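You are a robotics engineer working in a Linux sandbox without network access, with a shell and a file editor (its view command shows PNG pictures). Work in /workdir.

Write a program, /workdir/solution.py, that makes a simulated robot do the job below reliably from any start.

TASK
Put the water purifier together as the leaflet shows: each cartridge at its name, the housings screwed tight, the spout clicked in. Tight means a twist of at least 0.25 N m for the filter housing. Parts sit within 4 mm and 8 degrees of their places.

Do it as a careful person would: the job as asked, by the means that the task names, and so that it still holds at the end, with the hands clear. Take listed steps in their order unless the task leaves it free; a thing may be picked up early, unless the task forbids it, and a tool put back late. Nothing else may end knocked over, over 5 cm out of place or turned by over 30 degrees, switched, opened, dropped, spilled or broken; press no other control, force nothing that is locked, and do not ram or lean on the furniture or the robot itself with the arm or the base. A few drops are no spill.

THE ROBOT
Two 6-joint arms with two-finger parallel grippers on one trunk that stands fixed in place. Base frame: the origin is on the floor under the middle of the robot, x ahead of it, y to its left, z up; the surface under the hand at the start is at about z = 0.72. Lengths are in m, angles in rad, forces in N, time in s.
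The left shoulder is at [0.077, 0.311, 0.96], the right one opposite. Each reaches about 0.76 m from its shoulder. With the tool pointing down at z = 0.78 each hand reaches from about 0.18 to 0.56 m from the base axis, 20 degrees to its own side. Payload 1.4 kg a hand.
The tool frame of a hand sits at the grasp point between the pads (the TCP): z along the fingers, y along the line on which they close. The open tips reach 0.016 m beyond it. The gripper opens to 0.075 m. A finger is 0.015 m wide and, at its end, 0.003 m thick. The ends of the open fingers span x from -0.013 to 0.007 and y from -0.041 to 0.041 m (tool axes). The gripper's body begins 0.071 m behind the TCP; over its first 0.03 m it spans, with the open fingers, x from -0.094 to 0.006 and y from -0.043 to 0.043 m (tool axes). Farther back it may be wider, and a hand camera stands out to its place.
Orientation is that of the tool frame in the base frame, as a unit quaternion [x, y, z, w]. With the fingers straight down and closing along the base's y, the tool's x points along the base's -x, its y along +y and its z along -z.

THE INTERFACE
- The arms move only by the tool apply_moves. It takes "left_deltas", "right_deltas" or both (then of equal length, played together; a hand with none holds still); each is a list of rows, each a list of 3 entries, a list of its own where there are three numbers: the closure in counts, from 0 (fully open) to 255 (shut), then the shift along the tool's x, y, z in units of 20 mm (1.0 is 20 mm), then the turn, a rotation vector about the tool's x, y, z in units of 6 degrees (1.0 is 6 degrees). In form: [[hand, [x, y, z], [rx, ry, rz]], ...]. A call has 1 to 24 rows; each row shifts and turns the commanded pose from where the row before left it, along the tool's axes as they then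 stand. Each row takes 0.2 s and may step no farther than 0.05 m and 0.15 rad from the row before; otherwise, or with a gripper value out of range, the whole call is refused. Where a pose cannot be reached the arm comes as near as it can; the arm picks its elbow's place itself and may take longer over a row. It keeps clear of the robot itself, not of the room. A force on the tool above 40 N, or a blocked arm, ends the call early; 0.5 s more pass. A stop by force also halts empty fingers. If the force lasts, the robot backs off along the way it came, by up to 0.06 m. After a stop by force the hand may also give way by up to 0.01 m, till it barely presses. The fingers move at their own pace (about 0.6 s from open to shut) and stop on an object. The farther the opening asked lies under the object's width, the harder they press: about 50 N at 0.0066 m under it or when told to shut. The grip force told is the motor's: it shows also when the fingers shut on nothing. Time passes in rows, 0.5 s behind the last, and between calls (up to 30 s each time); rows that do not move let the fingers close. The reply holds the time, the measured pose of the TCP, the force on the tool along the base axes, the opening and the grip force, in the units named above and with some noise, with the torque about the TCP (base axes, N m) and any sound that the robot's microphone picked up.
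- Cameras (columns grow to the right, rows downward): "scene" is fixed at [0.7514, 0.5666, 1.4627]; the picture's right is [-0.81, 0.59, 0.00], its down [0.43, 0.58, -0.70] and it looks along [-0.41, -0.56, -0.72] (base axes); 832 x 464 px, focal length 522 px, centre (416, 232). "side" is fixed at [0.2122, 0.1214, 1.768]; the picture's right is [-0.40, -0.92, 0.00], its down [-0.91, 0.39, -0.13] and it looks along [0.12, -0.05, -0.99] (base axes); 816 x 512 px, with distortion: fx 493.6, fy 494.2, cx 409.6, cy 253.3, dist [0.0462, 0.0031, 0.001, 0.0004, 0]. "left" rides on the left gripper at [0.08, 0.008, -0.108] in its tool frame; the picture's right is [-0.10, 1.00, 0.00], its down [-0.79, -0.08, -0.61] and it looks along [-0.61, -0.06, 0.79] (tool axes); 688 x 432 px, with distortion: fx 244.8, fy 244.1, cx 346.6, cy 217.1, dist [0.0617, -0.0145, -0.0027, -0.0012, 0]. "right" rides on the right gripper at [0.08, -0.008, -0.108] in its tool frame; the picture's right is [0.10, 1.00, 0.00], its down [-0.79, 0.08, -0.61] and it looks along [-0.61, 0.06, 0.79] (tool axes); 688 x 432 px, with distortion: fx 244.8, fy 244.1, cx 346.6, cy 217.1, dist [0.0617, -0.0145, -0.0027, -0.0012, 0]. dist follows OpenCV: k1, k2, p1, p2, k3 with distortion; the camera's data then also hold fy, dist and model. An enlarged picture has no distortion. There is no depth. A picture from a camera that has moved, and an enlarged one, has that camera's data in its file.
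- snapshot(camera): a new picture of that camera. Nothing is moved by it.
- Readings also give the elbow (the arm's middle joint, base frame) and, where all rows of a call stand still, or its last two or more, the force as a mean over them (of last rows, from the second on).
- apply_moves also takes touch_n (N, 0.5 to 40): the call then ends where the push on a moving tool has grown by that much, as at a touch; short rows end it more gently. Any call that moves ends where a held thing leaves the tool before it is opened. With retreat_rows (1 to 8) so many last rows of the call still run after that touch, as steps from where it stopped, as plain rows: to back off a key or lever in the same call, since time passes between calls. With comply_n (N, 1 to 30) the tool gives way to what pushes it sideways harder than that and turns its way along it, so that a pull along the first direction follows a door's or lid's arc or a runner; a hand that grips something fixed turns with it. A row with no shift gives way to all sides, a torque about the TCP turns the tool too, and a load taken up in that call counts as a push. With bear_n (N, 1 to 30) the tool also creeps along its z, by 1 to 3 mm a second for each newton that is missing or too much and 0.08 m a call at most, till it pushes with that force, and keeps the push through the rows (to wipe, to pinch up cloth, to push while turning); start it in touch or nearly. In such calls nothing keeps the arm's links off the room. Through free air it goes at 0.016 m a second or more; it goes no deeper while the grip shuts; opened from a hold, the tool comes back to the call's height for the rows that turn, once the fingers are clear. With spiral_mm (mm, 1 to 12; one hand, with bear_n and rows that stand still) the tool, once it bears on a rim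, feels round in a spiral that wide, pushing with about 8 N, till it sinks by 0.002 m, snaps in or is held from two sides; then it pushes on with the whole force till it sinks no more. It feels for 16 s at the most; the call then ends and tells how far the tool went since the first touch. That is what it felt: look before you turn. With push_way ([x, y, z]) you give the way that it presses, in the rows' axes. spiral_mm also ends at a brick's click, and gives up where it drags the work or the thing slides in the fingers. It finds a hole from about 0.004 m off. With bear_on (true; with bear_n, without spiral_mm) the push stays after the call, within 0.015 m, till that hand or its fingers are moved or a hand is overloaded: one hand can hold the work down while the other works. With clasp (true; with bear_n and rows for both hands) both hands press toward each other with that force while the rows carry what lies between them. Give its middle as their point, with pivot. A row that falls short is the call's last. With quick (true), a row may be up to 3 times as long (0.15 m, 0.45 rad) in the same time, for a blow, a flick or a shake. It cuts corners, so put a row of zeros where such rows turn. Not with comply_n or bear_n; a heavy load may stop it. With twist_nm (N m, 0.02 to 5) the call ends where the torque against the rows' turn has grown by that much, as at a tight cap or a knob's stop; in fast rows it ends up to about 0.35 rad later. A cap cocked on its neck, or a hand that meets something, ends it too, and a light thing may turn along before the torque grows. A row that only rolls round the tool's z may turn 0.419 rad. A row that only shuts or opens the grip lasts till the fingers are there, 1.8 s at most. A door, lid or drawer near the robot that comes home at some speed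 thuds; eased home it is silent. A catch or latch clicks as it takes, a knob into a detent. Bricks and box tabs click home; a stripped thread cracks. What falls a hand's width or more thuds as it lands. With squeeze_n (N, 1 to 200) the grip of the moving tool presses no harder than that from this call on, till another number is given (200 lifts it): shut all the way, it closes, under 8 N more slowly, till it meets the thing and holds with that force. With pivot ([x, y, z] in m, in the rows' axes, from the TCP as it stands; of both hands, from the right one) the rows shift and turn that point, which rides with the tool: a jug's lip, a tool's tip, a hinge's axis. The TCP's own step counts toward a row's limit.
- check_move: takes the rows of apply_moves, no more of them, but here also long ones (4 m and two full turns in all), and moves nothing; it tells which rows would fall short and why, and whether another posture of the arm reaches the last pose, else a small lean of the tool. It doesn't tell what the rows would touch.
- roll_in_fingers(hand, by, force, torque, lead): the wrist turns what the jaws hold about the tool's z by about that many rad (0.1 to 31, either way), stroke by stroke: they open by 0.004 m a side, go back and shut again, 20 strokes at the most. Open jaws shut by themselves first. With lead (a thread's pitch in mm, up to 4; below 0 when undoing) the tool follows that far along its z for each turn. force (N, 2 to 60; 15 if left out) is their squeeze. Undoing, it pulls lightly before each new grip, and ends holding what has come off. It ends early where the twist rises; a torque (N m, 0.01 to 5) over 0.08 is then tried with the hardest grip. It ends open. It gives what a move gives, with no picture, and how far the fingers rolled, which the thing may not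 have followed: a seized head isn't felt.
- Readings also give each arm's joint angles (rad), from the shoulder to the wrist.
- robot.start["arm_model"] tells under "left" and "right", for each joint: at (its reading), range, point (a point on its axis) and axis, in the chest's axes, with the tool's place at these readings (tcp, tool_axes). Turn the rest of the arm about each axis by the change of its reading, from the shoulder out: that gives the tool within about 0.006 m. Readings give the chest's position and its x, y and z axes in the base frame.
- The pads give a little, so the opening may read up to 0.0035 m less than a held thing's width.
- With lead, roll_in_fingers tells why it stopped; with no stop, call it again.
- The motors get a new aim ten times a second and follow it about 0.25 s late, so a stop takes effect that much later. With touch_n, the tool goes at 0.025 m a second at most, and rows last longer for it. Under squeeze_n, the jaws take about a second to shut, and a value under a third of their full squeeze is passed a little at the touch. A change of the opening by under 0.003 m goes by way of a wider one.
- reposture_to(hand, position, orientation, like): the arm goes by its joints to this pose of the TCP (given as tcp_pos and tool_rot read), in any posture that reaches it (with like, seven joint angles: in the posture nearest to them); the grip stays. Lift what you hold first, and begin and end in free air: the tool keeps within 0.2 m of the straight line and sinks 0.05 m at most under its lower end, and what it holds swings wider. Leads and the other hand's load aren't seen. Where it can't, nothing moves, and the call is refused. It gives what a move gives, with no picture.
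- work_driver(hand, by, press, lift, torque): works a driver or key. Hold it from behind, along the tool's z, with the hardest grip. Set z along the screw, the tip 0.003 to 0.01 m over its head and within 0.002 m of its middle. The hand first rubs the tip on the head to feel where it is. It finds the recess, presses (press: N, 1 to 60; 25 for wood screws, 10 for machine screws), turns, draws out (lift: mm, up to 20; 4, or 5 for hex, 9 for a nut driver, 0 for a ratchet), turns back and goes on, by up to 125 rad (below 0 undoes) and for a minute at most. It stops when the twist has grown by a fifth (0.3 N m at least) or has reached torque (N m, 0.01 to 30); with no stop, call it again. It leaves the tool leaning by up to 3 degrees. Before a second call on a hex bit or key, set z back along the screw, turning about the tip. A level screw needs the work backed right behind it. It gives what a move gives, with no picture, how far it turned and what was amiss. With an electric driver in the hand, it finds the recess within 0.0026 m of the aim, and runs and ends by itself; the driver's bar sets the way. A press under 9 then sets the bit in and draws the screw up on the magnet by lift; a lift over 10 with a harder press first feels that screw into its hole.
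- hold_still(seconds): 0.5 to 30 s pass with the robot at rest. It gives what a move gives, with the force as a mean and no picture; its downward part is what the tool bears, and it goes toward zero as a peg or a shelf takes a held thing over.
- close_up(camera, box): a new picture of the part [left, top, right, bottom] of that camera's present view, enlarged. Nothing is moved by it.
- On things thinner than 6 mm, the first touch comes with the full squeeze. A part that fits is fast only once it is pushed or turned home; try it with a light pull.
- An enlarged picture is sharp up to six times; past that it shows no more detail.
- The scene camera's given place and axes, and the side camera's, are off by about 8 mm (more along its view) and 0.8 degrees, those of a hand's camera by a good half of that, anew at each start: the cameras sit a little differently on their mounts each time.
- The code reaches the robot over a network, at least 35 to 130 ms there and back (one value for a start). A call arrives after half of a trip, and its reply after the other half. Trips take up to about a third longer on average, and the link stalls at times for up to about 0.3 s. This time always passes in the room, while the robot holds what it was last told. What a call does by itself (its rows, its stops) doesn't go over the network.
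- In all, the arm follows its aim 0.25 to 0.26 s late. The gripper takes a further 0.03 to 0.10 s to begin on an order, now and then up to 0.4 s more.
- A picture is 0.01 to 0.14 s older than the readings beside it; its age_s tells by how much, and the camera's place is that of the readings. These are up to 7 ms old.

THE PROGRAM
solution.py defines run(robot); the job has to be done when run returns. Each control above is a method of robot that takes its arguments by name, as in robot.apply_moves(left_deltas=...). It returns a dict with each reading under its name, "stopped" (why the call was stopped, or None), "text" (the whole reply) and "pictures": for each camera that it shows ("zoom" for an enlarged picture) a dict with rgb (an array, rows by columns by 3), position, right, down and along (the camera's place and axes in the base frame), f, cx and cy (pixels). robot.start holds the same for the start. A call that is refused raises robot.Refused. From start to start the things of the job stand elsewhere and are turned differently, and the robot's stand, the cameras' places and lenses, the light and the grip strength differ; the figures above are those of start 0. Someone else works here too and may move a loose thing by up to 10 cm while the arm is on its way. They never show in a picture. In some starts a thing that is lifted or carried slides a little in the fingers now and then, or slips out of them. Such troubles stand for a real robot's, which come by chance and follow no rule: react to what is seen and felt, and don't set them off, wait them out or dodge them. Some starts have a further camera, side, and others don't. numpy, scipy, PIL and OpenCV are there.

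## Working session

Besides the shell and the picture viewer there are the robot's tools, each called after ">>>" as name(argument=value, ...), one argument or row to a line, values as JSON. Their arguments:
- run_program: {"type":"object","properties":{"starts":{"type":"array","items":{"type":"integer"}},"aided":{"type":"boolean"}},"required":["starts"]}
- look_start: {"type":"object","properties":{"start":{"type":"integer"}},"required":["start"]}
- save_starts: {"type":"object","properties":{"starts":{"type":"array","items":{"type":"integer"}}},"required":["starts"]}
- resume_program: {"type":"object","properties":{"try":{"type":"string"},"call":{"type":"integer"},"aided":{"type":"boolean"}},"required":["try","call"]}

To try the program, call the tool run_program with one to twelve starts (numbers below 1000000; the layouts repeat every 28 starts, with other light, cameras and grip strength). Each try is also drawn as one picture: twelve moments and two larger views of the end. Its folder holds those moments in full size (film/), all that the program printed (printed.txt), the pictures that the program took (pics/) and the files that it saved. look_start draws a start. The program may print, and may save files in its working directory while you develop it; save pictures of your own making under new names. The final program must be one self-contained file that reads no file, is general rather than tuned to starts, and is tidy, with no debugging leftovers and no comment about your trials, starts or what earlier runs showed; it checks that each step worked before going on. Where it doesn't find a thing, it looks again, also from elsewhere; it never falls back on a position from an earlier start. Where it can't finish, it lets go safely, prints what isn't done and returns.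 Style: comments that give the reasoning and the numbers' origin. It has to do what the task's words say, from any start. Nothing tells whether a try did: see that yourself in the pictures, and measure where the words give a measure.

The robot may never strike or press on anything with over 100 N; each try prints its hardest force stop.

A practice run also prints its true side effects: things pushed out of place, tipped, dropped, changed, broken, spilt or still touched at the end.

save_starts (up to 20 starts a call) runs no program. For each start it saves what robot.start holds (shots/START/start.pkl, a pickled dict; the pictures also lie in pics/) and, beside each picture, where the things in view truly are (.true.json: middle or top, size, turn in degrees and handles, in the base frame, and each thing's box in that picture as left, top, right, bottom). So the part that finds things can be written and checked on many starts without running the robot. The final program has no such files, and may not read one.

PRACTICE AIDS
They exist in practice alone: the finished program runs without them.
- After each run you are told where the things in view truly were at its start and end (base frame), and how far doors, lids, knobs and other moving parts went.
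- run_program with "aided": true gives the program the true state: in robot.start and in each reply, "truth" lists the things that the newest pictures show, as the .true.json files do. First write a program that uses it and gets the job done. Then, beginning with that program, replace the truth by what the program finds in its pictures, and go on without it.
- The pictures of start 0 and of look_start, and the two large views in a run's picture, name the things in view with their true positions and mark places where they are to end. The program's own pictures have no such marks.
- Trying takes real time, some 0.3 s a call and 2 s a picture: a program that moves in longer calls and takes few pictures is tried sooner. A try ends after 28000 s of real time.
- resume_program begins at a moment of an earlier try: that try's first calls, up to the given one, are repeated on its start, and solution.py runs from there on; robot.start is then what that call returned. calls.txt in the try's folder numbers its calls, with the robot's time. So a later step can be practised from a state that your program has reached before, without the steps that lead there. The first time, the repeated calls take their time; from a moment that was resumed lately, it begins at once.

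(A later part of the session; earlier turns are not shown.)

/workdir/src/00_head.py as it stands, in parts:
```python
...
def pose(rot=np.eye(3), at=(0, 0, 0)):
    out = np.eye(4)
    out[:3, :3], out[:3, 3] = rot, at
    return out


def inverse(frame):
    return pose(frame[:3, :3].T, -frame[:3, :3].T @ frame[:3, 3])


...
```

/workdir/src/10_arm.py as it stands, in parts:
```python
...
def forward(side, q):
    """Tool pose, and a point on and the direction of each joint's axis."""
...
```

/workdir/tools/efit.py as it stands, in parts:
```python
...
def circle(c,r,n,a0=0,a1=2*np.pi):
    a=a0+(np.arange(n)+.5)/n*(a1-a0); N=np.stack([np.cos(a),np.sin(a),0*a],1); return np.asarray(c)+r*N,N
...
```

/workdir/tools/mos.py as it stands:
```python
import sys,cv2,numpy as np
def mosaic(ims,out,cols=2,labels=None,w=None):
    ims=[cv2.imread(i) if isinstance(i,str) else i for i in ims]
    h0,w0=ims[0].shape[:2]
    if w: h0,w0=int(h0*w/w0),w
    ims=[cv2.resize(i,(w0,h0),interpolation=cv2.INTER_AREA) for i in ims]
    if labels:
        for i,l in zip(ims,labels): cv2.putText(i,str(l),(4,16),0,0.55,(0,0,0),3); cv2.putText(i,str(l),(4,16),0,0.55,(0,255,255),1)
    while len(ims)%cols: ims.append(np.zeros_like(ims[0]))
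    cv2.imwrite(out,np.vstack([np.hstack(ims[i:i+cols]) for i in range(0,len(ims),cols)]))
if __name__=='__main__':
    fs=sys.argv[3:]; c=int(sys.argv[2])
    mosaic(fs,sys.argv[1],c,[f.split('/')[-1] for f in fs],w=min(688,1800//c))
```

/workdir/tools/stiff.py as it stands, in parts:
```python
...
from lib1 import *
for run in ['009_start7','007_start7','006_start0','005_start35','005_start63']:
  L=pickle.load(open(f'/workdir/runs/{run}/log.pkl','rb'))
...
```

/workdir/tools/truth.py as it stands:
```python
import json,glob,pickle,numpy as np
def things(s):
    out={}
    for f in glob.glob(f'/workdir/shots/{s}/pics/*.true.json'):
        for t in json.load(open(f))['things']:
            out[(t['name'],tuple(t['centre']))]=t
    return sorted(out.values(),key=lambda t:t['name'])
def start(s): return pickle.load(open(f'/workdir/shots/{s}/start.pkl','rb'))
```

>>> run_program(
  starts=[0,1,2,3,4,5,6,7,8,9,10,11],
  aided=true,
)

```text
start 0: the program ran to its end; ended at 18 s after 15 calls; force stops 0; side effects: none; picture: runs/011_start0/film.png
truly, at the start (base frame, m): purifier base middle [0.357, -0.06, 0.745], turned 26.0 degrees; seal ring middle [0.363, 0.251, 0.738], turned -95.0 degrees; sediment cartridge middle [0.405, 0.445, 0.77], turned -48.0 degrees; end plug middle [0.236, 0.099, 0.733], turned -8.0 degrees; seal ring middle [0.453, 0.243, 0.738], turned -95.0 degrees; carbon cartridge middle [0.482, 0.387, 0.778], turned -22.0 degrees; end plug middle [0.568, 0.024, 0.733], turned -44.0 degrees; seal ring middle [0.542, 0.235, 0.738], turned -95.0 degrees; mineral cartridge middle [0.265, 0.344, 0.77], turned -43.0 degrees; end plug middle [0.477, 0.115, 0.733], turned -111.0 degrees; filter housing middle [0.33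, -0.253, 0.794], turned -94.0 degrees; filter housing middle [0.435, -0.271, 0.794], turned -74.0 degrees; filter housing middle [0.592, -0.192, 0.786], turned -177.0 degrees; purifier spout middle [0.315, -0.342, 0.834], turned -94.0 degrees; housing board middle [0.417, -0.299, 0.736], turned -94.0 degrees; side rail middle [0.44, 0.611, 0.742], turned 0.0 degrees
truly, at the end (base frame, m): purifier base middle [0.357, -0.06, 0.745], turned 26.0 degrees; seal ring middle [0.363, 0.251, 0.738], turned -95.0 degrees; sediment cartridge middle [0.405, 0.445, 0.77], turned -48.0 degrees; end plug middle [0.236, 0.099, 0.733], turned -8.0 degrees; seal ring middle [0.453, 0.243, 0.738], turned -95.0 degrees; carbon cartridge middle [0.482, 0.387, 0.778], turned -22.0 degrees; end plug middle [0.568, 0.024, 0.733], turned -44.0 degrees; seal ring middle [0.542, 0.235, 0.738], turned -95.0 degrees; mineral cartridge middle [0.265, 0.344, 0.77], turned -43.0 degrees; end plug middle [0.477, 0.115, 0.733], turned -111.0 degrees; filter housing middle [0.33, -0.253, 0.794], turned -94.0 degrees; filter housing middle [0.435, -0.271, 0.794], turned -74.0 degrees; filter housing middle [0.592, -0.192, 0.786], turned -177.0 degrees; purifier spout middle [0.315, -0.342, 0.834], turned -94.0 degrees; housing board middle [0.417, -0.299, 0.736], turned -94.0 degrees; tea packet middle [0.43, -0.59, 0.731], turned -82.0 degrees
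wall 36.326947927474976

start 1: the program ran to its end; ended at 18 s after 15 calls; force stops 0; side effects: none; picture: runs/011_start1/film.png
truly, at the start (base frame, m): purifier base middle [0.313, -0.122, 0.745], turned 1.0 degrees; seal ring middle [0.282, 0.12, 0.738], turned -94.0 degrees; sediment cartridge middle [0.398, 0.22, 0.778], turned -99.0 degrees; end plug middle [0.257, -0.016, 0.733], turned 59.0 degrees; seal ring middle [0.372, 0.113, 0.738], turned -94.0 degrees; carbon cartridge middle [0.505, 0.259, 0.778], turned 142.0 degrees; end plug middle [0.535, -0.03, 0.733], turned -144.0 degrees; seal ring middle [0.462, 0.107, 0.738], turned -94.0 degrees; mineral cartridge middle [0.316, 0.35, 0.737], turned -1.0 degrees; end plug middle [0.466, 0.028, 0.733], turned -45.0 degrees; filter housing middle [0.401, -0.262, 0.786], turned 102.0 degrees; filter housing middle [0.45, -0.362, 0.794], turned -76.0 degrees; filter housing middle [0.68, -0.405, 0.746], turned 102.0 degrees; purifier spout middle [0.36, -0.492, 0.834], turned -82.0 degrees; side rail middle [0.39, 0.511, 0.742], turned 0.0 degrees; side rail middle [0.39, 0.565, 0.742], turned 0.0 degrees
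truly, at the end (base frame, m): purifier base middle [0.313, -0.122, 0.745], turned 1.0 degrees; seal ring middle [0.282, 0.12, 0.738], turned -94.0 degrees; sediment cartridge middle [0.398, 0.22, 0.778], turned -99.0 degrees; end plug middle [0.257, -0.016, 0.733], turned 59.0 degrees; seal ring middle [0.372, 0.113, 0.738], turned -94.0 degrees; carbon cartridge middle [0.505, 0.259, 0.778], turned 142.0 degrees; end plug middle [0.535, -0.03, 0.733], turned -144.0 degrees; seal ring middle [0.462, 0.107, 0.738], turned -94.0 degrees; mineral cartridge middle [0.316, 0.35, 0.737], turned -1.0 degrees; end plug middle [0.466, 0.028, 0.733], turned -45.0 degrees; filter housing middle [0.401, -0.262, 0.786], turned 102.0 degrees; filter housing middle [0.45, -0.362, 0.794], turned -76.0 degrees; filter housing middle [0.68, -0.405, 0.746], turned 102.0 degrees; purifier spout middle [0.36, -0.492, 0.834], turned -82.0 degrees; cartridge board middle [0.376, 0.177, 0.731], turned -94.0 degrees; housing board middle [0.45, -0.429, 0.736], turned -82.0 degrees
wall 36.01146101951599

start 2: the program ran to its end; ended at 20 s after 15 calls; force stops 0; side effects: none; picture: runs/011_start2/film.png
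truly, at the start (base frame, m): purifier base middle [0.397, 0.007, 0.745], turned 171.0 degrees; seal ring middle [0.416, 0.167, 0.738], turned -87.0 degrees; sediment cartridge middle [0.431, 0.314, 0.778], turned 100.0 degrees; end plug middle [0.616, 0.066, 0.733], turned -156.0 degrees; seal ring middle [0.506, 0.172, 0.738], turned -87.0 degrees; carbon cartridge middle [0.53, 0.41, 0.737], turned 89.0 degrees; end plug middle [0.585, -0.037, 0.733], turned 176.0 degrees; seal ring middle [0.596, 0.177, 0.738], turned -87.0 degrees; mineral cartridge middle [0.316, 0.308, 0.77], turned -180.0 degrees; end plug middle [0.357, 0.25, 0.733], turned -67.0 degrees; filter housing middle [0.353, -0.241, 0.786], turned -175.0 degrees; filter housing middle [0.456, -0.163, 0.786], turned 38.0 degrees; filter housing middle [0.612, -0.398, 0.794], turned 23.0 degrees; purifier spout middle [0.387, -0.46, 0.834], turned -106.0 degrees; post cap middle [0.355, 0.632, 0.737], turned -90.0 degrees; corner post middle [0.355, 0.695, 0.793], turned -90.0 degrees
truly, at the end (base frame, m): purifier base middle [0.397, 0.007, 0.745], turned 171.0 degrees; seal ring middle [0.416, 0.167, 0.738], turned -87.0 degrees; sediment cartridge middle [0.431, 0.314, 0.778], turned 100.0 degrees; end plug middle [0.616, 0.066, 0.733], turned -156.0 degrees; seal ring middle [0.506, 0.172, 0.738], turned -87.0 degrees; carbon cartridge middle [0.53, 0.41, 0.737], turned 89.0 degrees; end plug middle [0.585, -0.037, 0.733], turned 176.0 degrees; seal ring middle [0.596, 0.177, 0.738], turned -87.0 degrees; mineral cartridge middle [0.316, 0.308, 0.77], turned -180.0 degrees; end plug middle [0.357, 0.25, 0.733], turned -67.0 degrees; filter housing middle [0.353, -0.241, 0.786], turned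 -175.0 degrees; filter housing middle [0.456, -0.163, 0.786], turned 38.0 degrees; filter housing middle [0.612, -0.398, 0.794], turned 23.0 degrees; purifier spout middle [0.387, -0.46, 0.834], turned -106.0 degrees; cartridge board middle [0.503, 0.236, 0.731], turned -87.0 degrees; housing board middle [0.495, -0.439, 0.736], turned -106.0 degrees
wall 36.8989679813385

start 3: the program ran to its end; ended at 18 s after 15 calls; force stops 0; side effects: none; picture: runs/011_start3/film.png
truly, at the start (base frame, m): purifier base middle [0.469, 0.001, 0.745], turned 171.0 degrees; seal ring middle [0.38, 0.242, 0.738], turned -91.0 degrees; sediment cartridge middle [0.472, 0.367, 0.778], turned -91.0 degrees; end plug middle [0.323, 0.126, 0.733], turned -11.0 degrees; seal ring middle [0.47, 0.241, 0.738], turned -91.0 degrees; carbon cartridge middle [0.55, 0.399, 0.778], turned -26.0 degrees; end plug middle [0.58, 0.154, 0.733], turned 16.0 degrees; seal ring middle [0.56, 0.239, 0.738], turned -91.0 degrees; mineral cartridge middle [0.448, 0.46, 0.77], turned 74.0 degrees; end plug middle [0.319, 0.284, 0.733], turned 157.0 degrees; filter housing middle [0.41, -0.155, 0.786], turned 44.0 degrees; filter housing middle [0.521, -0.355, 0.794], turned 72.0 degrees; filter housing middle [0.593, -0.129, 0.747], turned -61.0 degrees; purifier spout middle [0.361, -0.351, 0.834], turned -103.0 degrees; housing board middle [0.467, -0.324, 0.736], turned -103.0 degrees; side rail middle [0.49, 0.611, 0.742], turned 0.0 degrees
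truly, at the end (base frame, m): purifier base middle [0.469, 0.001, 0.745], turned 171.0 degrees; seal ring middle [0.38, 0.242, 0.738], turned -91.0 degrees; sediment cartridge middle [0.472, 0.367, 0.778], turned -91.0 degrees; end plug middle [0.323, 0.126, 0.733], turned -11.0 degrees; seal ring middle [0.47, 0.241, 0.738], turned -91.0 degrees; carbon cartridge middle [0.55, 0.399, 0.778], turned -26.0 degrees; end plug middle [0.58, 0.154, 0.733], turned 16.0 degrees; seal ring middle [0.56, 0.239, 0.738], turned -91.0 degrees; mineral cartridge middle [0.448, 0.46, 0.77], turned 74.0 degrees; end plug middle [0.319, 0.284, 0.733], turned 157.0 degrees; filter housing middle [0.41, -0.155, 0.786], turned 44.0 degrees; filter housing middle [0.521, -0.355, 0.794], turned 72.0 degrees; filter housing middle [0.593, -0.129, 0.747], turned -61.0 degrees; purifier spout middle [0.361, -0.351, 0.834], turned -103.0 degrees; housing board middle [0.467, -0.324, 0.736], turned -103.0 degrees; cartridge board middle [0.471, 0.305, 0.731], turned -91.0 degrees
wall 39.14018797874451

start 4: the program ran to its end; ended at 19 s after 15 calls; force stops 0; side effects: none; picture: runs/011_start4/film.png
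truly, at the start (base frame, m): purifier base middle [0.45, -0.127, 0.745], turned -91.0 degrees; seal ring middle [0.343, 0.083, 0.738], turned -91.0 degrees; sediment cartridge middle [0.428, 0.186, 0.778], turned -70.0 degrees; end plug middle [0.354, 0.293, 0.733], turned -92.0 degrees; seal ring middle [0.433, 0.082, 0.738], turned -91.0 degrees; carbon cartridge middle [0.499, 0.302, 0.77], turned -178.0 degrees; end plug middle [0.57, -0.051, 0.733], turned 9.0 degrees; seal ring middle [0.523, 0.081, 0.738], turned -91.0 degrees; mineral cartridge middle [0.278, 0.261, 0.77], turned -99.0 degrees; end plug middle [0.538, 0.263, 0.733], turned -176.0 degrees; filter housing middle [0.278, -0.313, 0.786], turned -33.0 degrees; filter housing middle [0.344, -0.315, 0.747], turned -165.0 degrees; filter housing middle [0.582, -0.223, 0.786], turned -41.0 degrees; purifier spout middle [0.284, -0.545, 0.834], turned -78.0 degrees; corner post middle [0.305, 0.645, 0.793], turned -90.0 degrees; post cap middle [0.305, 0.582, 0.737], turned -90.0 degrees
truly, at the end (base frame, m): purifier base middle [0.45, -0.127, 0.745], turned -91.0 degrees; seal ring middle [0.343, 0.083, 0.738], turned -91.0 degrees; sediment cartridge middle [0.428, 0.186, 0.778], turned -70.0 degrees; end plug middle [0.354, 0.293, 0.733], turned -92.0 degrees; seal ring middle [0.433, 0.082, 0.738], turned -91.0 degrees; carbon cartridge middle [0.499, 0.302, 0.77], turned -178.0 degrees; end plug middle [0.57, -0.051, 0.733], turned 9.0 degrees; seal ring middle [0.523, 0.081, 0.738], turned -91.0 degrees; mineral cartridge middle [0.278, 0.261, 0.77], turned -99.0 degrees; end plug middle [0.538, 0.263, 0.733], turned -176.0 degrees; filter housing middle [0.278, -0.313, 0.786],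 turned -33.0 degrees; filter housing middle [0.344, -0.315, 0.747], turned -165.0 degrees; filter housing middle [0.582, -0.223, 0.786], turned -41.0 degrees; purifier spout middle [0.284, -0.545, 0.834], turned -78.0 degrees; cartridge board middle [0.434, 0.146, 0.731], turned -91.0 degrees; housing board middle [0.37, -0.476, 0.736], turned -78.0 degrees
wall 37.46743083000183

start 5: the program ran to its end; ended at 20 s after 15 calls; force stops 0; side effects: none; picture: runs/011_start5/film.png
truly, at the start (base frame, m): purifier base middle [0.414, 0.045, 0.745], turned 143.0 degrees; seal ring middle [0.385, 0.256, 0.738], turned -90.0 degrees; sediment cartridge middle [0.512, 0.471, 0.77], turned -132.0 degrees; end plug middle [0.294, 0.228, 0.733], turned 30.0 degrees; seal ring middle [0.475, 0.256, 0.738], turned -90.0 degrees; carbon cartridge middle [0.648, 0.392, 0.77], turned 80.0 degrees; end plug middle [0.319, 0.379, 0.733], turned -89.0 degrees; seal ring middle [0.565, 0.256, 0.738], turned -90.0 degrees; mineral cartridge middle [0.382, 0.448, 0.77], turned 28.0 degrees; end plug middle [0.599, 0.097, 0.733], turned 68.0 degrees; filter housing middle [0.358, -0.156, 0.786], turned 76.0 degrees; filter housing middle [0.449, -0.321, 0.794], turned 160.0 degrees; filter housing middle [0.559, -0.155, 0.786], turned 36.0 degrees; purifier spout middle [0.364, -0.35, 0.834], turned -106.0 degrees; post cap middle [0.355, 0.732, 0.737], turned -90.0 degrees; corner post middle [0.355, 0.795, 0.793], turned -90.0 degrees
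truly, at the end (base frame, m): purifier base middle [0.414, 0.045, 0.745], turned 143.0 degrees; seal ring middle [0.385, 0.256, 0.738], turned -90.0 degrees; sediment cartridge middle [0.512, 0.471, 0.77], turned -132.0 degrees; end plug middle [0.294, 0.228, 0.733], turned 30.0 degrees; seal ring middle [0.475, 0.256, 0.738], turned -90.0 degrees; carbon cartridge middle [0.648, 0.392, 0.77], turned 80.0 degrees; end plug middle [0.319, 0.379, 0.733], turned -89.0 degrees; seal ring middle [0.565, 0.256, 0.738], turned -90.0 degrees; mineral cartridge middle [0.382, 0.448, 0.77], turned 28.0 degrees; end plug middle [0.599, 0.097, 0.733], turned 68.0 degrees; filter housing middle [0.358, -0.156, 0.786], turned 76.0 degrees; filter housing middle [0.449, -0.321, 0.794], turned 160.0 degrees; filter housing middle [0.559, -0.155, 0.786], turned 36.0 degrees; purifier spout middle [0.364, -0.35, 0.834], turned -106.0 degrees; housing board middle [0.472, -0.329, 0.736], turned -106.0 degrees; tea packet middle [0.48, -0.59, 0.731], turned -82.0 degrees
wall 38.58400297164917

start 6: the program ran to its end; ended at 19 s after 15 calls; force stops 0; side effects: none; picture: runs/011_start6/film.png
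truly, at the start (base frame, m): purifier base middle [0.468, 0.067, 0.745], turned -90.0 degrees; seal ring middle [0.377, 0.275, 0.738], turned -89.0 degrees; sediment cartridge middle [0.452, 0.495, 0.77], turned 42.0 degrees; end plug middle [0.247, 0.293, 0.733], turned 101.0 degrees; seal ring middle [0.467, 0.277, 0.738], turned -89.0 degrees; carbon cartridge middle [0.548, 0.506, 0.77], turned 141.0 degrees; end plug middle [0.579, 0.157, 0.733], turned -110.0 degrees; seal ring middle [0.557, 0.279, 0.738], turned -89.0 degrees; mineral cartridge middle [0.269, 0.425, 0.77], turned -68.0 degrees; end plug middle [0.304, 0.516, 0.733], turned -122.0 degrees; filter housing middle [0.244, -0.18, 0.786], turned 117.0 degrees; filter housing middle [0.338, -0.118, 0.786], turned 17.0 degrees; filter housing middle [0.463, -0.28, 0.794], turned 176.0 degrees; purifier spout middle [0.38, -0.334, 0.834], turned -88.0 degrees; cartridge board middle [0.466, 0.341, 0.731], turned -89.0 degrees; housing board middle [0.477, -0.281, 0.736], turned -88.0 degrees
truly, at the end (base frame, m): purifier base middle [0.468, 0.067, 0.745], turned -90.0 degrees; seal ring middle [0.377, 0.275, 0.738], turned -89.0 degrees; sediment cartridge middle [0.452, 0.495, 0.77], turned 42.0 degrees; end plug middle [0.247, 0.293, 0.733], turned 101.0 degrees; seal ring middle [0.467, 0.277, 0.738], turned -89.0 degrees; carbon cartridge middle [0.548, 0.506, 0.77], turned 141.0 degrees; end plug middle [0.579, 0.157, 0.733], turned -110.0 degrees; seal ring middle [0.557, 0.279, 0.738], turned -89.0 degrees; mineral cartridge middle [0.269, 0.425, 0.77], turned -68.0 degrees; end plug middle [0.304, 0.516, 0.733], turned -122.0 degrees; filter housing middle [0.244, -0.18, 0.786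], turned 117.0 degrees; filter housing middle [0.338, -0.118, 0.786], turned 17.0 degrees; filter housing middle [0.463, -0.28, 0.794], turned 176.0 degrees; purifier spout middle [0.38, -0.334, 0.834], turned -88.0 degrees; tea packet middle [0.43, -0.54, 0.731], turned -82.0 degrees; housing board middle [0.477, -0.281, 0.736], turned -88.0 degrees
wall 41.48747944831848

start 7: the program ran to its end; ended at 19 s after 15 calls; force stops 0; side effects: none; picture: runs/011_start7/film.png
truly, at the start (base frame, m): purifier base middle [0.405, -0.059, 0.745], turned -93.0 degrees; seal ring middle [0.287, 0.155, 0.738], turned -90.0 degrees; sediment cartridge middle [0.344, 0.377, 0.77], turned -95.0 degrees; end plug middle [0.251, -0.056, 0.733], turned -115.0 degrees; seal ring middle [0.375, 0.156, 0.738], turned -90.0 degrees; carbon cartridge middle [0.502, 0.309, 0.778], turned 40.0 degrees; end plug middle [0.208, 0.014, 0.732], turned 129.0 degrees; seal ring middle [0.465, 0.156, 0.738], turned -90.0 degrees; mineral cartridge middle [0.221, 0.074, 0.738], turned 82.0 degrees; end plug middle [0.383, 0.254, 0.741], turned 70.0 degrees; filter housing middle [0.269, -0.331, 0.794], turned -134.0 degrees; filter housing middle [0.392, -0.302, 0.794], turned 141.0 degrees; filter housing middle [0.5, -0.372, 0.794], turned 89.0 degrees; purifier spout middle [0.297, -0.447, 0.834], turned -84.0 degrees; cartridge board middle [0.375, 0.22, 0.731], turned -90.0 degrees; housing board middle [0.389, -0.387, 0.736], turned -84.0 degrees
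truly, at the end (base frame, m): purifier base middle [0.405, -0.059, 0.745], turned -93.0 degrees; seal ring middle [0.287, 0.155, 0.738], turned -90.0 degrees; sediment cartridge middle [0.344, 0.377, 0.77], turned -95.0 degrees; end plug middle [0.251, -0.056, 0.733], turned -115.0 degrees; seal ring middle [0.375, 0.156, 0.738], turned -90.0 degrees; carbon cartridge middle [0.502, 0.309, 0.778], turned 40.0 degrees; end plug middle [0.208, 0.014, 0.732], turned 129.0 degrees; seal ring middle [0.465, 0.156, 0.738], turned -90.0 degrees; mineral cartridge middle [0.221, 0.074, 0.738], turned 82.0 degrees; end plug middle [0.383, 0.254, 0.741], turned 70.0 degrees; filter housing middle [0.269, -0.331, 0.794], turned -134.0 degrees; filter housing middle [0.392, -0.302, 0.794], turned 141.0 degrees; filter housing middle [0.5, -0.372, 0.794], turned 89.0 degrees; purifier spout middle [0.297, -0.447, 0.834], turned -84.0 degrees; housing board middle [0.389, -0.387, 0.736], turned -84.0 degrees; cartridge board middle [0.375, 0.22, 0.731], turned -90.0 degrees
wall 34.095576763153076

start 8: the program ran to its end; ended at 19 s after 15 calls; force stops 0; side effects: none; picture: runs/011_start8/film.png
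truly, at the start (base frame, m): purifier base middle [0.405, 0.089, 0.745], turned -84.0 degrees; seal ring middle [0.321, 0.305, 0.738], turned -91.0 degrees; sediment cartridge middle [0.375, 0.503, 0.77], turned 87.0 degrees; end plug middle [0.283, 0.034, 0.733], turned -169.0 degrees; seal ring middle [0.411, 0.304, 0.738], turned -91.0 degrees; carbon cartridge middle [0.388, 0.404, 0.778], turned 56.0 degrees; end plug middle [0.59, 0.073, 0.733], turned 121.0 degrees; seal ring middle [0.501, 0.304, 0.738], turned -91.0 degrees; mineral cartridge middle [0.328, 0.409, 0.778], turned 8.0 degrees; end plug middle [0.483, 0.526, 0.733], turned -83.0 degrees; filter housing middle [0.342, -0.249, 0.794], turned -171.0 degrees; filter housing middle [0.484, -0.125, 0.747], turned 176.0 degrees; filter housing middle [0.546, -0.107, 0.747], turned -8.0 degrees; purifier spout middle [0.348, -0.322, 0.834], turned -95.0 degrees; cartridge board middle [0.411, 0.368, 0.731], turned -91.0 degrees; housing board middle [0.45, -0.281, 0.736], turned -95.0 degrees
truly, at the end (base frame, m): purifier base middle [0.405, 0.089, 0.745], turned -84.0 degrees; seal ring middle [0.321, 0.305, 0.738], turned -91.0 degrees; sediment cartridge middle [0.375, 0.503, 0.77], turned 87.0 degrees; end plug middle [0.283, 0.034, 0.733], turned -169.0 degrees; seal ring middle [0.411, 0.304, 0.738], turned -91.0 degrees; carbon cartridge middle [0.388, 0.404, 0.778], turned 56.0 degrees; end plug middle [0.59, 0.073, 0.733], turned 121.0 degrees; seal ring middle [0.501, 0.304, 0.738], turned -91.0 degrees; mineral cartridge middle [0.328, 0.409, 0.778], turned 8.0 degrees; end plug middle [0.483, 0.526, 0.733], turned -83.0 degrees; filter housing middle [0.342, -0.249, 0.794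], turned -171.0 degrees; filter housing middle [0.484, -0.125, 0.747], turned 176.0 degrees; filter housing middle [0.546, -0.107, 0.747], turned -8.0 degrees; purifier spout middle [0.348, -0.322, 0.834], turned -95.0 degrees; tea packet middle [0.43, -0.54, 0.731], turned -82.0 degrees; housing board middle [0.45, -0.281, 0.736], turned -95.0 degrees
wall 38.63073205947876

start 9: the program ran to its end; ended at 20 s after 15 calls; force stops 0; side effects: none; picture: runs/011_start9/film.png
truly, at the start (base frame, m): purifier base middle [0.483, -0.071, 0.745], turned 172.0 degrees; seal ring middle [0.355, 0.153, 0.738], turned -87.0 degrees; sediment cartridge middle [0.506, 0.295, 0.778], turned 153.0 degrees; end plug middle [0.374, 0.373, 0.733], turned 153.0 degrees; seal ring middle [0.445, 0.158, 0.738], turned -87.0 degrees; carbon cartridge middle [0.569, 0.319, 0.778], turned -67.0 degrees; end plug middle [0.395, 0.074, 0.733], turned -7.0 degrees; seal ring middle [0.535, 0.164, 0.738], turned -87.0 degrees; mineral cartridge middle [0.434, 0.313, 0.778], turned 81.0 degrees; end plug middle [0.572, 0.38, 0.733], turned -94.0 degrees; filter housing middle [0.28, -0.319, 0.786], turned 173.0 degrees; filter housing middle [0.505, -0.407, 0.794], turned -54.0 degrees; filter housing middle [0.56, -0.308, 0.794], turned 101.0 degrees; purifier spout middle [0.424, -0.471, 0.834], turned -71.0 degrees; cartridge board middle [0.441, 0.222, 0.731], turned -87.0 degrees; housing board middle [0.501, -0.392, 0.736], turned -71.0 degrees
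truly, at the end (base frame, m): purifier base middle [0.483, -0.071, 0.745], turned 172.0 degrees; seal ring middle [0.355, 0.153, 0.738], turned -87.0 degrees; sediment cartridge middle [0.506, 0.295, 0.778], turned 153.0 degrees; end plug middle [0.374, 0.373, 0.733], turned 153.0 degrees; seal ring middle [0.445, 0.158, 0.738], turned -87.0 degrees; carbon cartridge middle [0.569, 0.319, 0.778], turned -67.0 degrees; end plug middle [0.395, 0.074, 0.733], turned -7.0 degrees; seal ring middle [0.535, 0.164, 0.738], turned -87.0 degrees; mineral cartridge middle [0.434, 0.313, 0.778], turned 81.0 degrees; end plug middle [0.572, 0.38, 0.733], turned -94.0 degrees; filter housing middle [0.28, -0.319, 0.786], turned 173.0 degrees; filter housing middle [0.505, -0.407, 0.794], turned -54.0 degrees; filter housing middle [0.56, -0.308, 0.794], turned 101.0 degrees; purifier spout middle [0.424, -0.471, 0.834], turned -71.0 degrees; cartridge board middle [0.441, 0.222, 0.731], turned -87.0 degrees; housing board middle [0.501, -0.392, 0.736], turned -71.0 degrees
wall 40.46110224723816

start 10: the program ran to its end; ended at 20 s after 15 calls; force stops 0; side effects: none; picture: runs/011_start10/film.png
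truly, at the start (base frame, m): purifier base middle [0.379, 0.083, 0.745], turned -34.0 degrees; seal ring middle [0.335, 0.306, 0.738], turned -90.0 degrees; sediment cartridge middle [0.451, 0.455, 0.778], turned -132.0 degrees; end plug middle [0.568, 0.381, 0.733], turned -98.0 degrees; seal ring middle [0.425, 0.306, 0.738], turned -90.0 degrees; carbon cartridge middle [0.513, 0.514, 0.77], turned 88.0 degrees; end plug middle [0.237, 0.25, 0.733], turned 53.0 degrees; seal ring middle [0.515, 0.306, 0.738], turned -90.0 degrees; mineral cartridge middle [0.221, 0.421, 0.737], turned 85.0 degrees; end plug middle [0.605, 0.319, 0.733], turned -3.0 degrees; filter housing middle [0.276, -0.076, 0.746], turned -179.0 degrees; filter housing middle [0.414, -0.292, 0.794], turned 18.0 degrees; filter housing middle [0.57, -0.13, 0.746], turned -5.0 degrees; purifier spout middle [0.273, -0.305, 0.834], turned -102.0 degrees; housing board middle [0.379, -0.275, 0.736], turned -101.0 degrees; tea packet middle [0.43, -0.54, 0.731], turned -82.0 degrees
truly, at the end (base frame, m): purifier base middle [0.379, 0.083, 0.745], turned -34.0 degrees; seal ring middle [0.335, 0.306, 0.738], turned -90.0 degrees; sediment cartridge middle [0.451, 0.455, 0.778], turned -132.0 degrees; end plug middle [0.568, 0.381, 0.733], turned -98.0 degrees; seal ring middle [0.425, 0.306, 0.738], turned -90.0 degrees; carbon cartridge middle [0.513, 0.514, 0.77], turned 88.0 degrees; end plug middle [0.237, 0.25, 0.733], turned 53.0 degrees; seal ring middle [0.515, 0.306, 0.738], turned -90.0 degrees; mineral cartridge middle [0.221, 0.421, 0.737], turned 85.0 degrees; end plug middle [0.605, 0.319, 0.733], turned -3.0 degrees; filter housing middle [0.276, -0.076, 0.746], turned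 -179.0 degrees; filter housing middle [0.414, -0.292, 0.794], turned 18.0 degrees; filter housing middle [0.57, -0.13, 0.746], turned -5.0 degrees; purifier spout middle [0.273, -0.305, 0.834], turned -102.0 degrees; housing board middle [0.379, -0.275, 0.736], turned -101.0 degrees; tea packet middle [0.43, -0.54, 0.731], turned -82.0 degrees
wall 41.5986385345459

start 11: the program ran to its end; ended at 19 s after 15 calls; force stops 0; side effects: none; picture: runs/011_start11/film.png
truly, at the start (base frame, m): purifier base middle [0.417, -0.14, 0.745], turned -103.0 degrees; seal ring middle [0.273, 0.086, 0.738], turned -87.0 degrees; sediment cartridge middle [0.54, 0.324, 0.77], turned 155.0 degrees; end plug middle [0.266, -0.121, 0.733], turned -67.0 degrees; seal ring middle [0.363, 0.091, 0.738], turned -87.0 degrees; carbon cartridge middle [0.59, 0.189, 0.77], turned 169.0 degrees; end plug middle [0.199, -0.031, 0.733], turned -62.0 degrees; seal ring middle [0.453, 0.095, 0.738], turned -87.0 degrees; mineral cartridge middle [0.31, 0.3, 0.77], turned -85.0 degrees; end plug middle [0.211, 0.112, 0.733], turned -1.0 degrees; filter housing middle [0.216, -0.289, 0.786], turned -97.0 degrees; filter housing middle [0.371, -0.383, 0.794], turned -26.0 degrees; filter housing middle [0.396, -0.477, 0.794], turned 39.0 degrees; purifier spout middle [0.273, -0.496, 0.834], turned -92.0 degrees; housing board middle [0.373, -0.449, 0.736], turned -92.0 degrees; cartridge board middle [0.36, 0.155, 0.731], turned -87.0 degrees
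truly, at the end (base frame, m): purifier base middle [0.417, -0.14, 0.745], turned -103.0 degrees; seal ring middle [0.273, 0.086, 0.738], turned -87.0 degrees; sediment cartridge middle [0.54, 0.324, 0.77], turned 155.0 degrees; end plug middle [0.266, -0.121, 0.733], turned -67.0 degrees; seal ring middle [0.363, 0.091, 0.738], turned -87.0 degrees; carbon cartridge middle [0.59, 0.189, 0.77], turned 169.0 degrees; end plug middle [0.199, -0.031, 0.733], turned -62.0 degrees; seal ring middle [0.453, 0.095, 0.738], turned -87.0 degrees; mineral cartridge middle [0.31, 0.3, 0.77], turned -85.0 degrees; end plug middle [0.211, 0.112, 0.733], turned -1.0 degrees; filter housing middle [0.216, -0.289, 0.786], turned -97.0 degrees; filter housing middle [0.371, -0.383, 0.794], turned -26.0 degrees; filter housing middle [0.396, -0.477, 0.794], turned 39.0 degrees; purifier spout middle [0.273, -0.496, 0.834], turned -92.0 degrees; cartridge board middle [0.36, 0.155, 0.731], turned -87.0 degrees; housing board middle [0.373, -0.449, 0.736], turned -92.0 degrees
wall 35.27589392662048
```

```bash
cd /workdir; F=$(ls runs/011_start8/pics/*zoom.png); python3 tools/mos.py view/a.png 4 $F; python3 - <<'E'
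import pickle
L=pickle.load(open('/workdir/runs/011_start8/log.pkl','rb'))
print([(l['name'][:5],round(l['wall'],1)) for l in L[1:]])
E
```

```text
[('apply', 3.3), ('close', 1.8), ('close', 2.1), ('apply', 4.1), ('close', 2.2), ('close', 1.7), ('apply', 3.9), ('close', 1.8), ('close', 1.5), ('apply', 4.0), ('close', 2.3), ('close', 1.8), ('apply', 4.3), ('close', 1.8), ('close', 1.9)]
```

View /workdir/view/a.png

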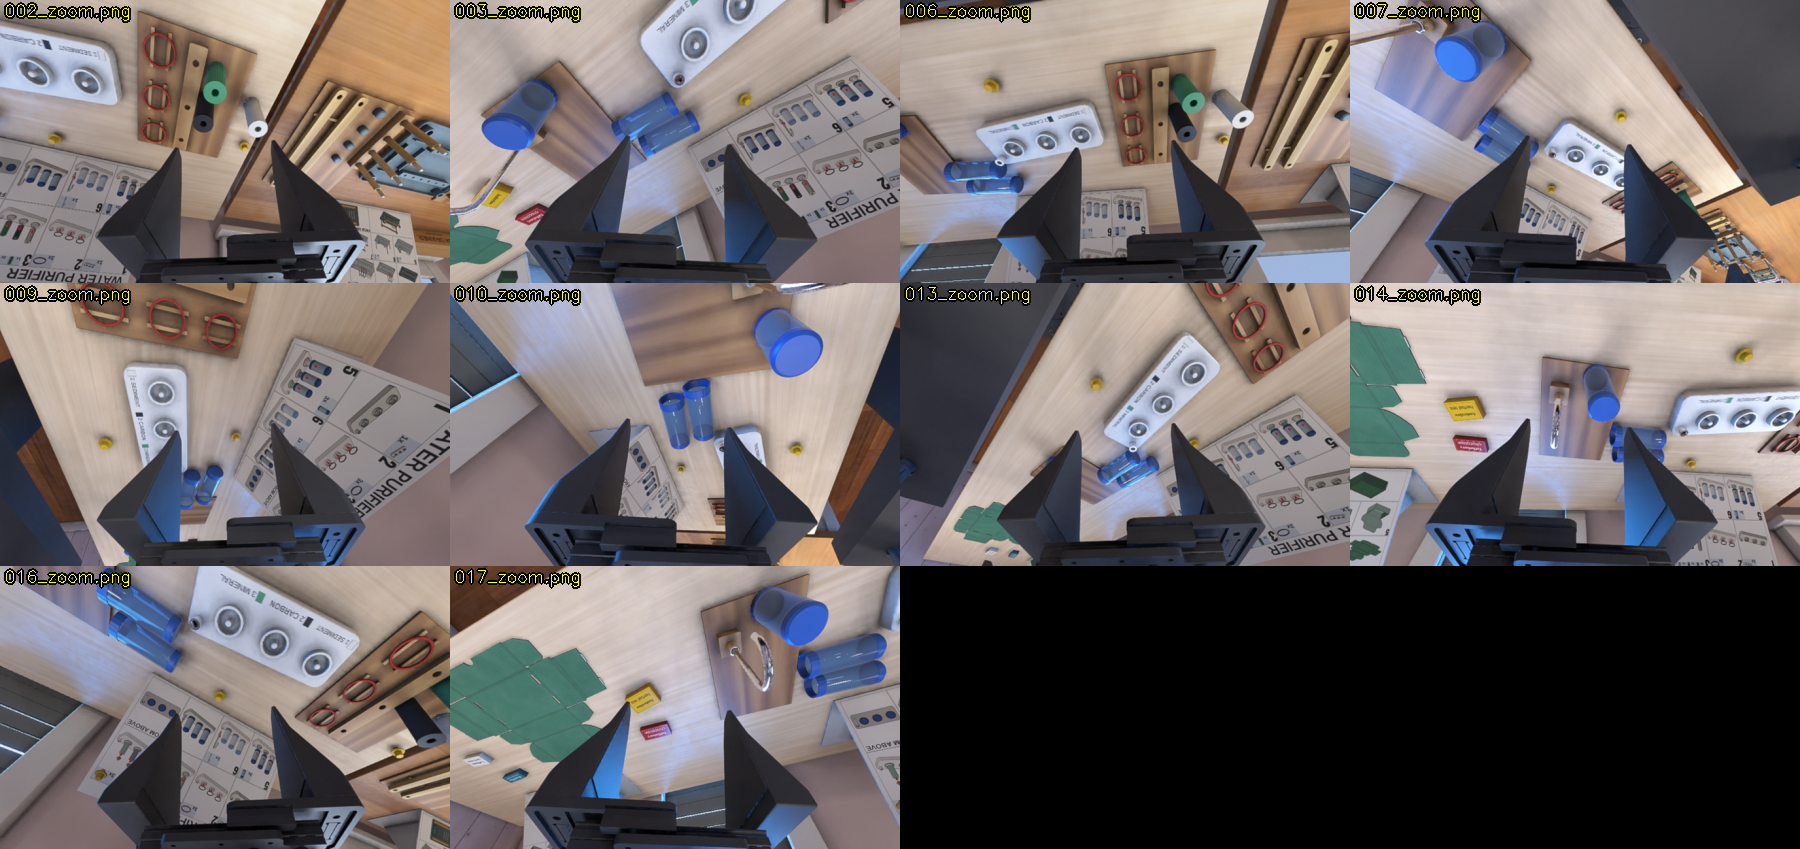

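```bash
cd /workdir; export OMP_NUM_THREADS=1; cat > tools/dev.py <<'E'
import sys,glob,pickle,json,os,numpy as np,cv2
sys.path.insert(0,'/workdir/tools')
np.set_printoptions(precision=4,suppress=True,linewidth=200)
def source(): return ''.join(open(f).read() for f in sorted(glob.glob('/workdir/src/*.py')))
open('/workdir/view/sol.py','w').write(source()) if not os.environ.get('KEEP') else None
sys.path.insert(0,'/workdir/view')
from sol import *
from mos import mosaic
from truth import things
def load(run):
    "log entries of a run, with the pictures put back"
    d=f'/workdir/runs/{run}'; L=pickle.load(open(d+'/log.pkl','rb'))
    fs=[f for f in sorted(glob.glob(d+'/pics/*.png'),key=lambda f:int(f.split('/')[-1].split('_')[0])) if '/000_' not in f]
    E=[l for l in L if l['name'] in('snapshot','close_up') and 'res' in l]
    assert len(E)==len(fs),(len(E),len(fs))
    st=L[0]['res']
    for l in L:
        if 'time_s' in l.get('res',{}): st=l['res']
        l.setdefault('state',st)
    for f,e in zip(fs,E): e['file']=f
    return L,E
def cam(e):
    c=dict(e['cam']) if 'cam' in e else dict(list(e['res']['pictures'].values())[0]); c['rgb']=cv2.imread(e['file'])[...,::-1].copy(); return c
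E
python3 - <<'E'
import sys; sys.path.insert(0,'tools')
from dev import *
L,E=load('007_start7')
ims=[]
for i in (1,9):
    e=E[i]; c=cam(e); print(e['file'],e['state']['right_opening'],c['f'],c['cx'],c['cy'])
    im=cv2.resize((255*(c['rgb'][150:433,80:600,::-1]/255.)**.6).astype(np.uint8),None,fx=3,fy=3,interpolation=cv2.INTER_CUBIC)
    for x in range(80,600,20):
        cv2.line(im,((x-80)*3+1,0),((x-80)*3+1,8),(0,0,255)); cv2.putText(im,str(x),((x-80)*3-10,20),0,.4,(0,0,255))
        for y in range(160,433,20): cv2.circle(im,((x-80)*3+1,(y-150)*3+1),1,(0,255,0),-1)
    for y in range(160,433,20): cv2.putText(im,str(y),(0,(y-150)*3+5),0,.4,(0,0,255))
    ims.append(im)
cv2.imwrite('view/a.png',np.vstack(ims))
E
```

```text
/workdir/runs/007_start7/pics/006_zoom.png 0.075 253.9 344.8 216.2
/workdir/runs/007_start7/pics/019_zoom.png 0.0001 253.9 344.8 216.2
```

View /workdir/view/a.png

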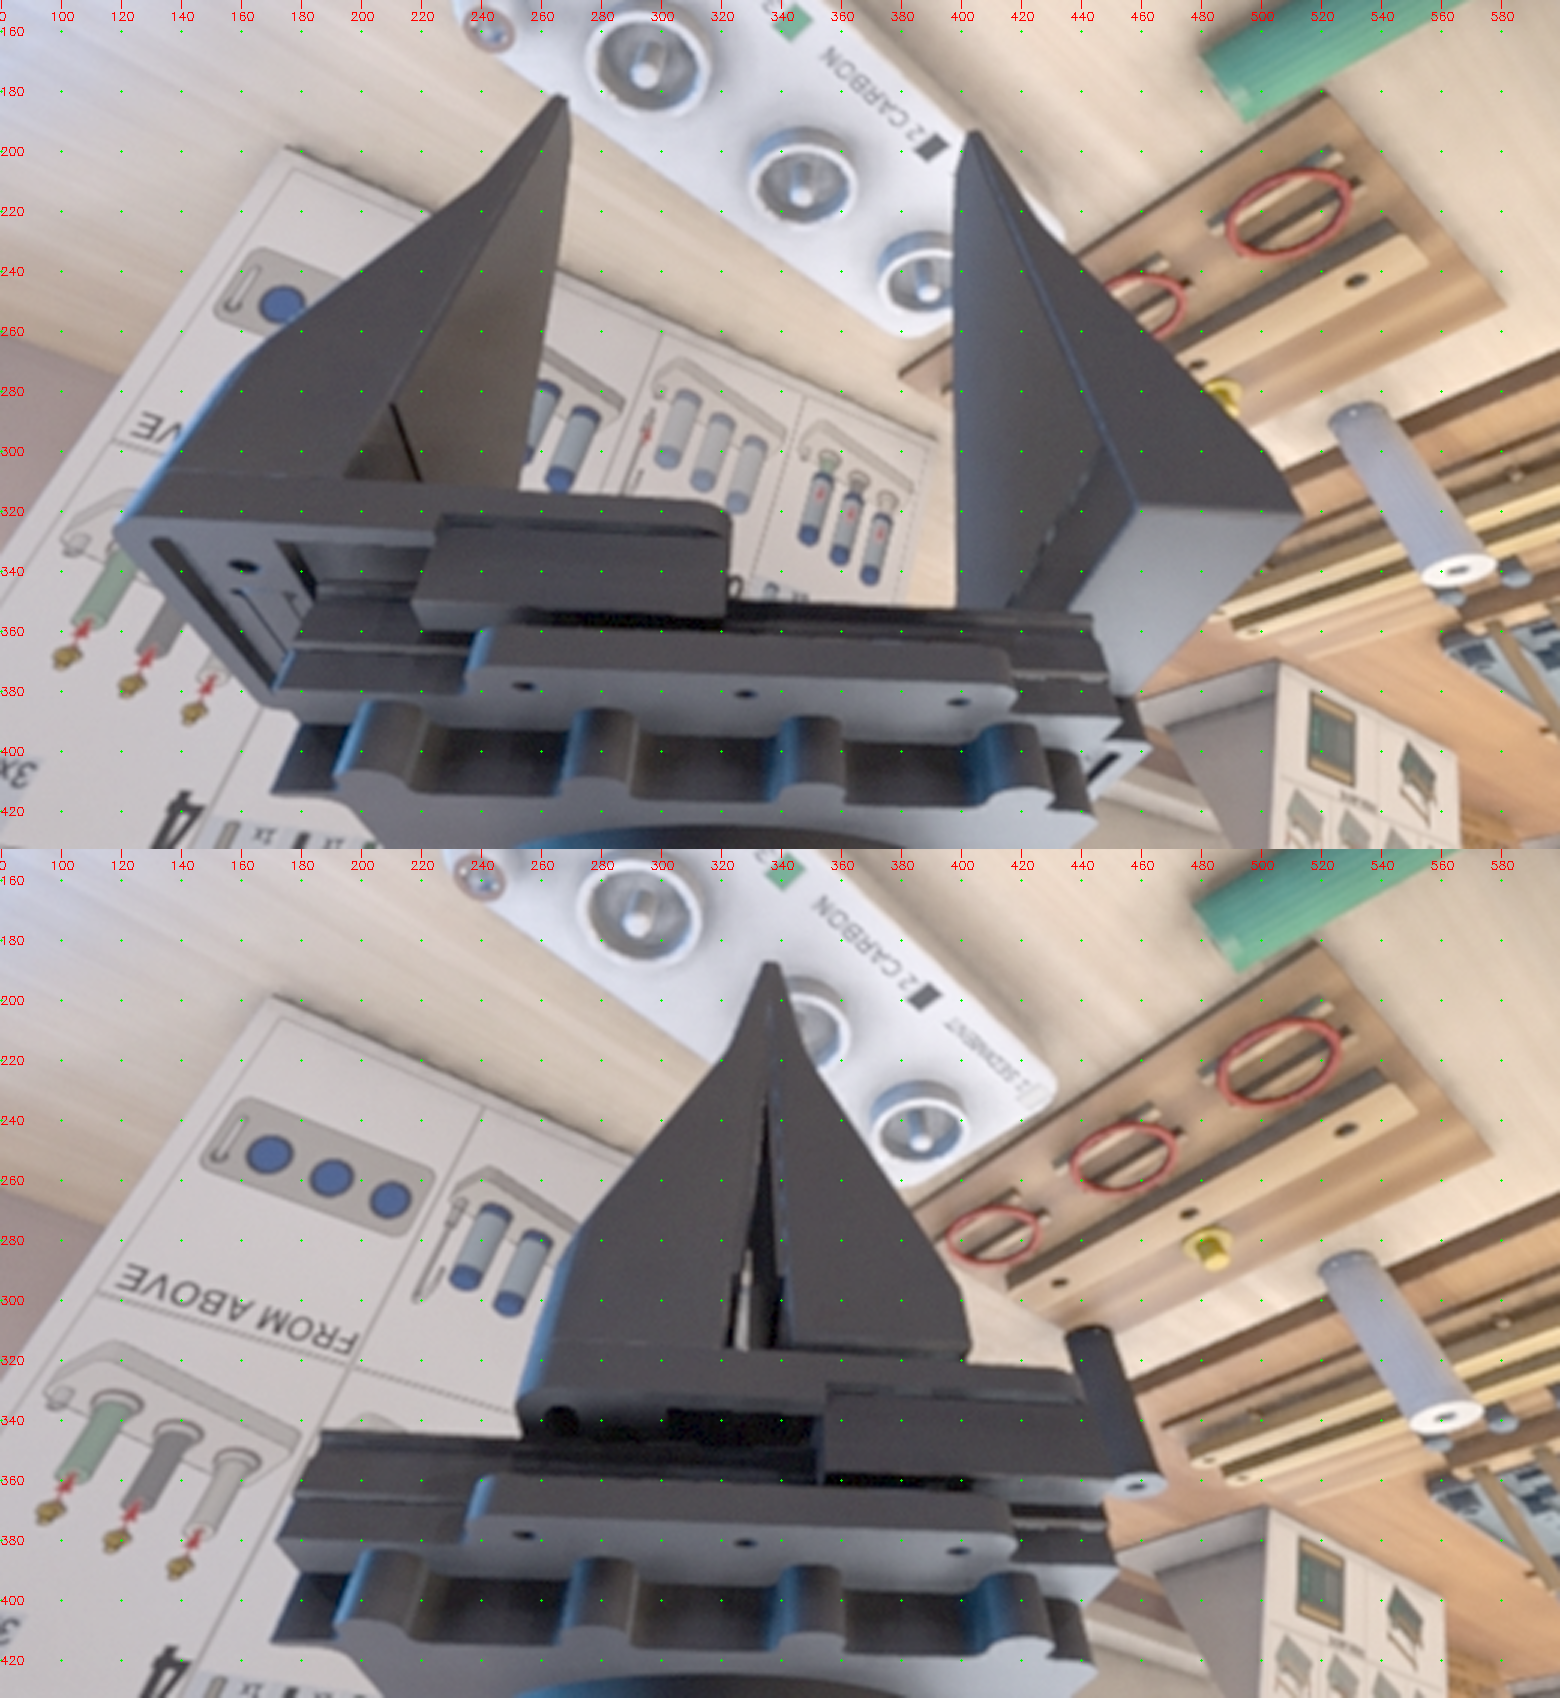

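```bash
cd /workdir; export OMP_NUM_THREADS=1; python3 - <<'E'
import sys; sys.path.insert(0,'tools')
from dev import *
L,E=load('007_start7'); e=E[1]; c=cam(e)
T=forward(-1,np.delete(e['state']['right_joint angles'],2))[0]
C=inverse(T)@pose(np.array([c['right'],c['down'],c['along']]).T,c['position'])
def ray(u): return C[:3,:3]@[(u[0]+.5-c['cx'])/c['f'],(u[1]+.5-c['cy'])/c['f'],1]
for name,a,b,s in [('tipL',(266.5,181.5),(335,187.3),-1),('tipR',(403.5,193),(338,187.7),1),('kneeL',(239,210),(322,217),-1),('kneeR',(428,224),(350,218),1),('upL',(162,268),(274,273),-1),('upR',(503,303),(398,296),1),('baseL',(118,325),(252,331),-1),('baseR',(513,321),(403,315),1),('innerR',(460,319),(344,314),1)]:
    A=np.stack([ray(a),-ray(b)],1); k=np.linalg.lstsq(A,[0,s*.0375,0],rcond=None)[0]
    print(name,C[:3,3]+k[1]*ray(b))
for u,y in [((270,195),-.0375),((253,313),-.039),((398,207),.0375),((399,352),.039)]:
    d=ray(u); print(u,C[:3,3]+d*(y-C[1,3])/d[1])
E
```

```text
tipL [ 0.0058 -0.0053  0.0132]
tipR [ 0.0049 -0.0036  0.0146]
kneeL [ 0.007  -0.0106 -0.0157]
kneeR [ 0.0066  0.0025 -0.0143]
upL [ 0.0076 -0.025  -0.05  ]
upR [ 0.007   0.0182 -0.0559]
baseL [ 0.005  -0.0273 -0.0695]
baseR [ 0.0059  0.0191 -0.0622]
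innerR [ 0.0073 -0.0004 -0.0639]
(270, 195) [ 0.0071 -0.0375 -0.0014]
(253, 313) [-0.0317 -0.039  -0.0423]
(398, 207) [-0.0144  0.0375  0.0283]
(399, 352) [-0.0686  0.039  -0.04  ]
```

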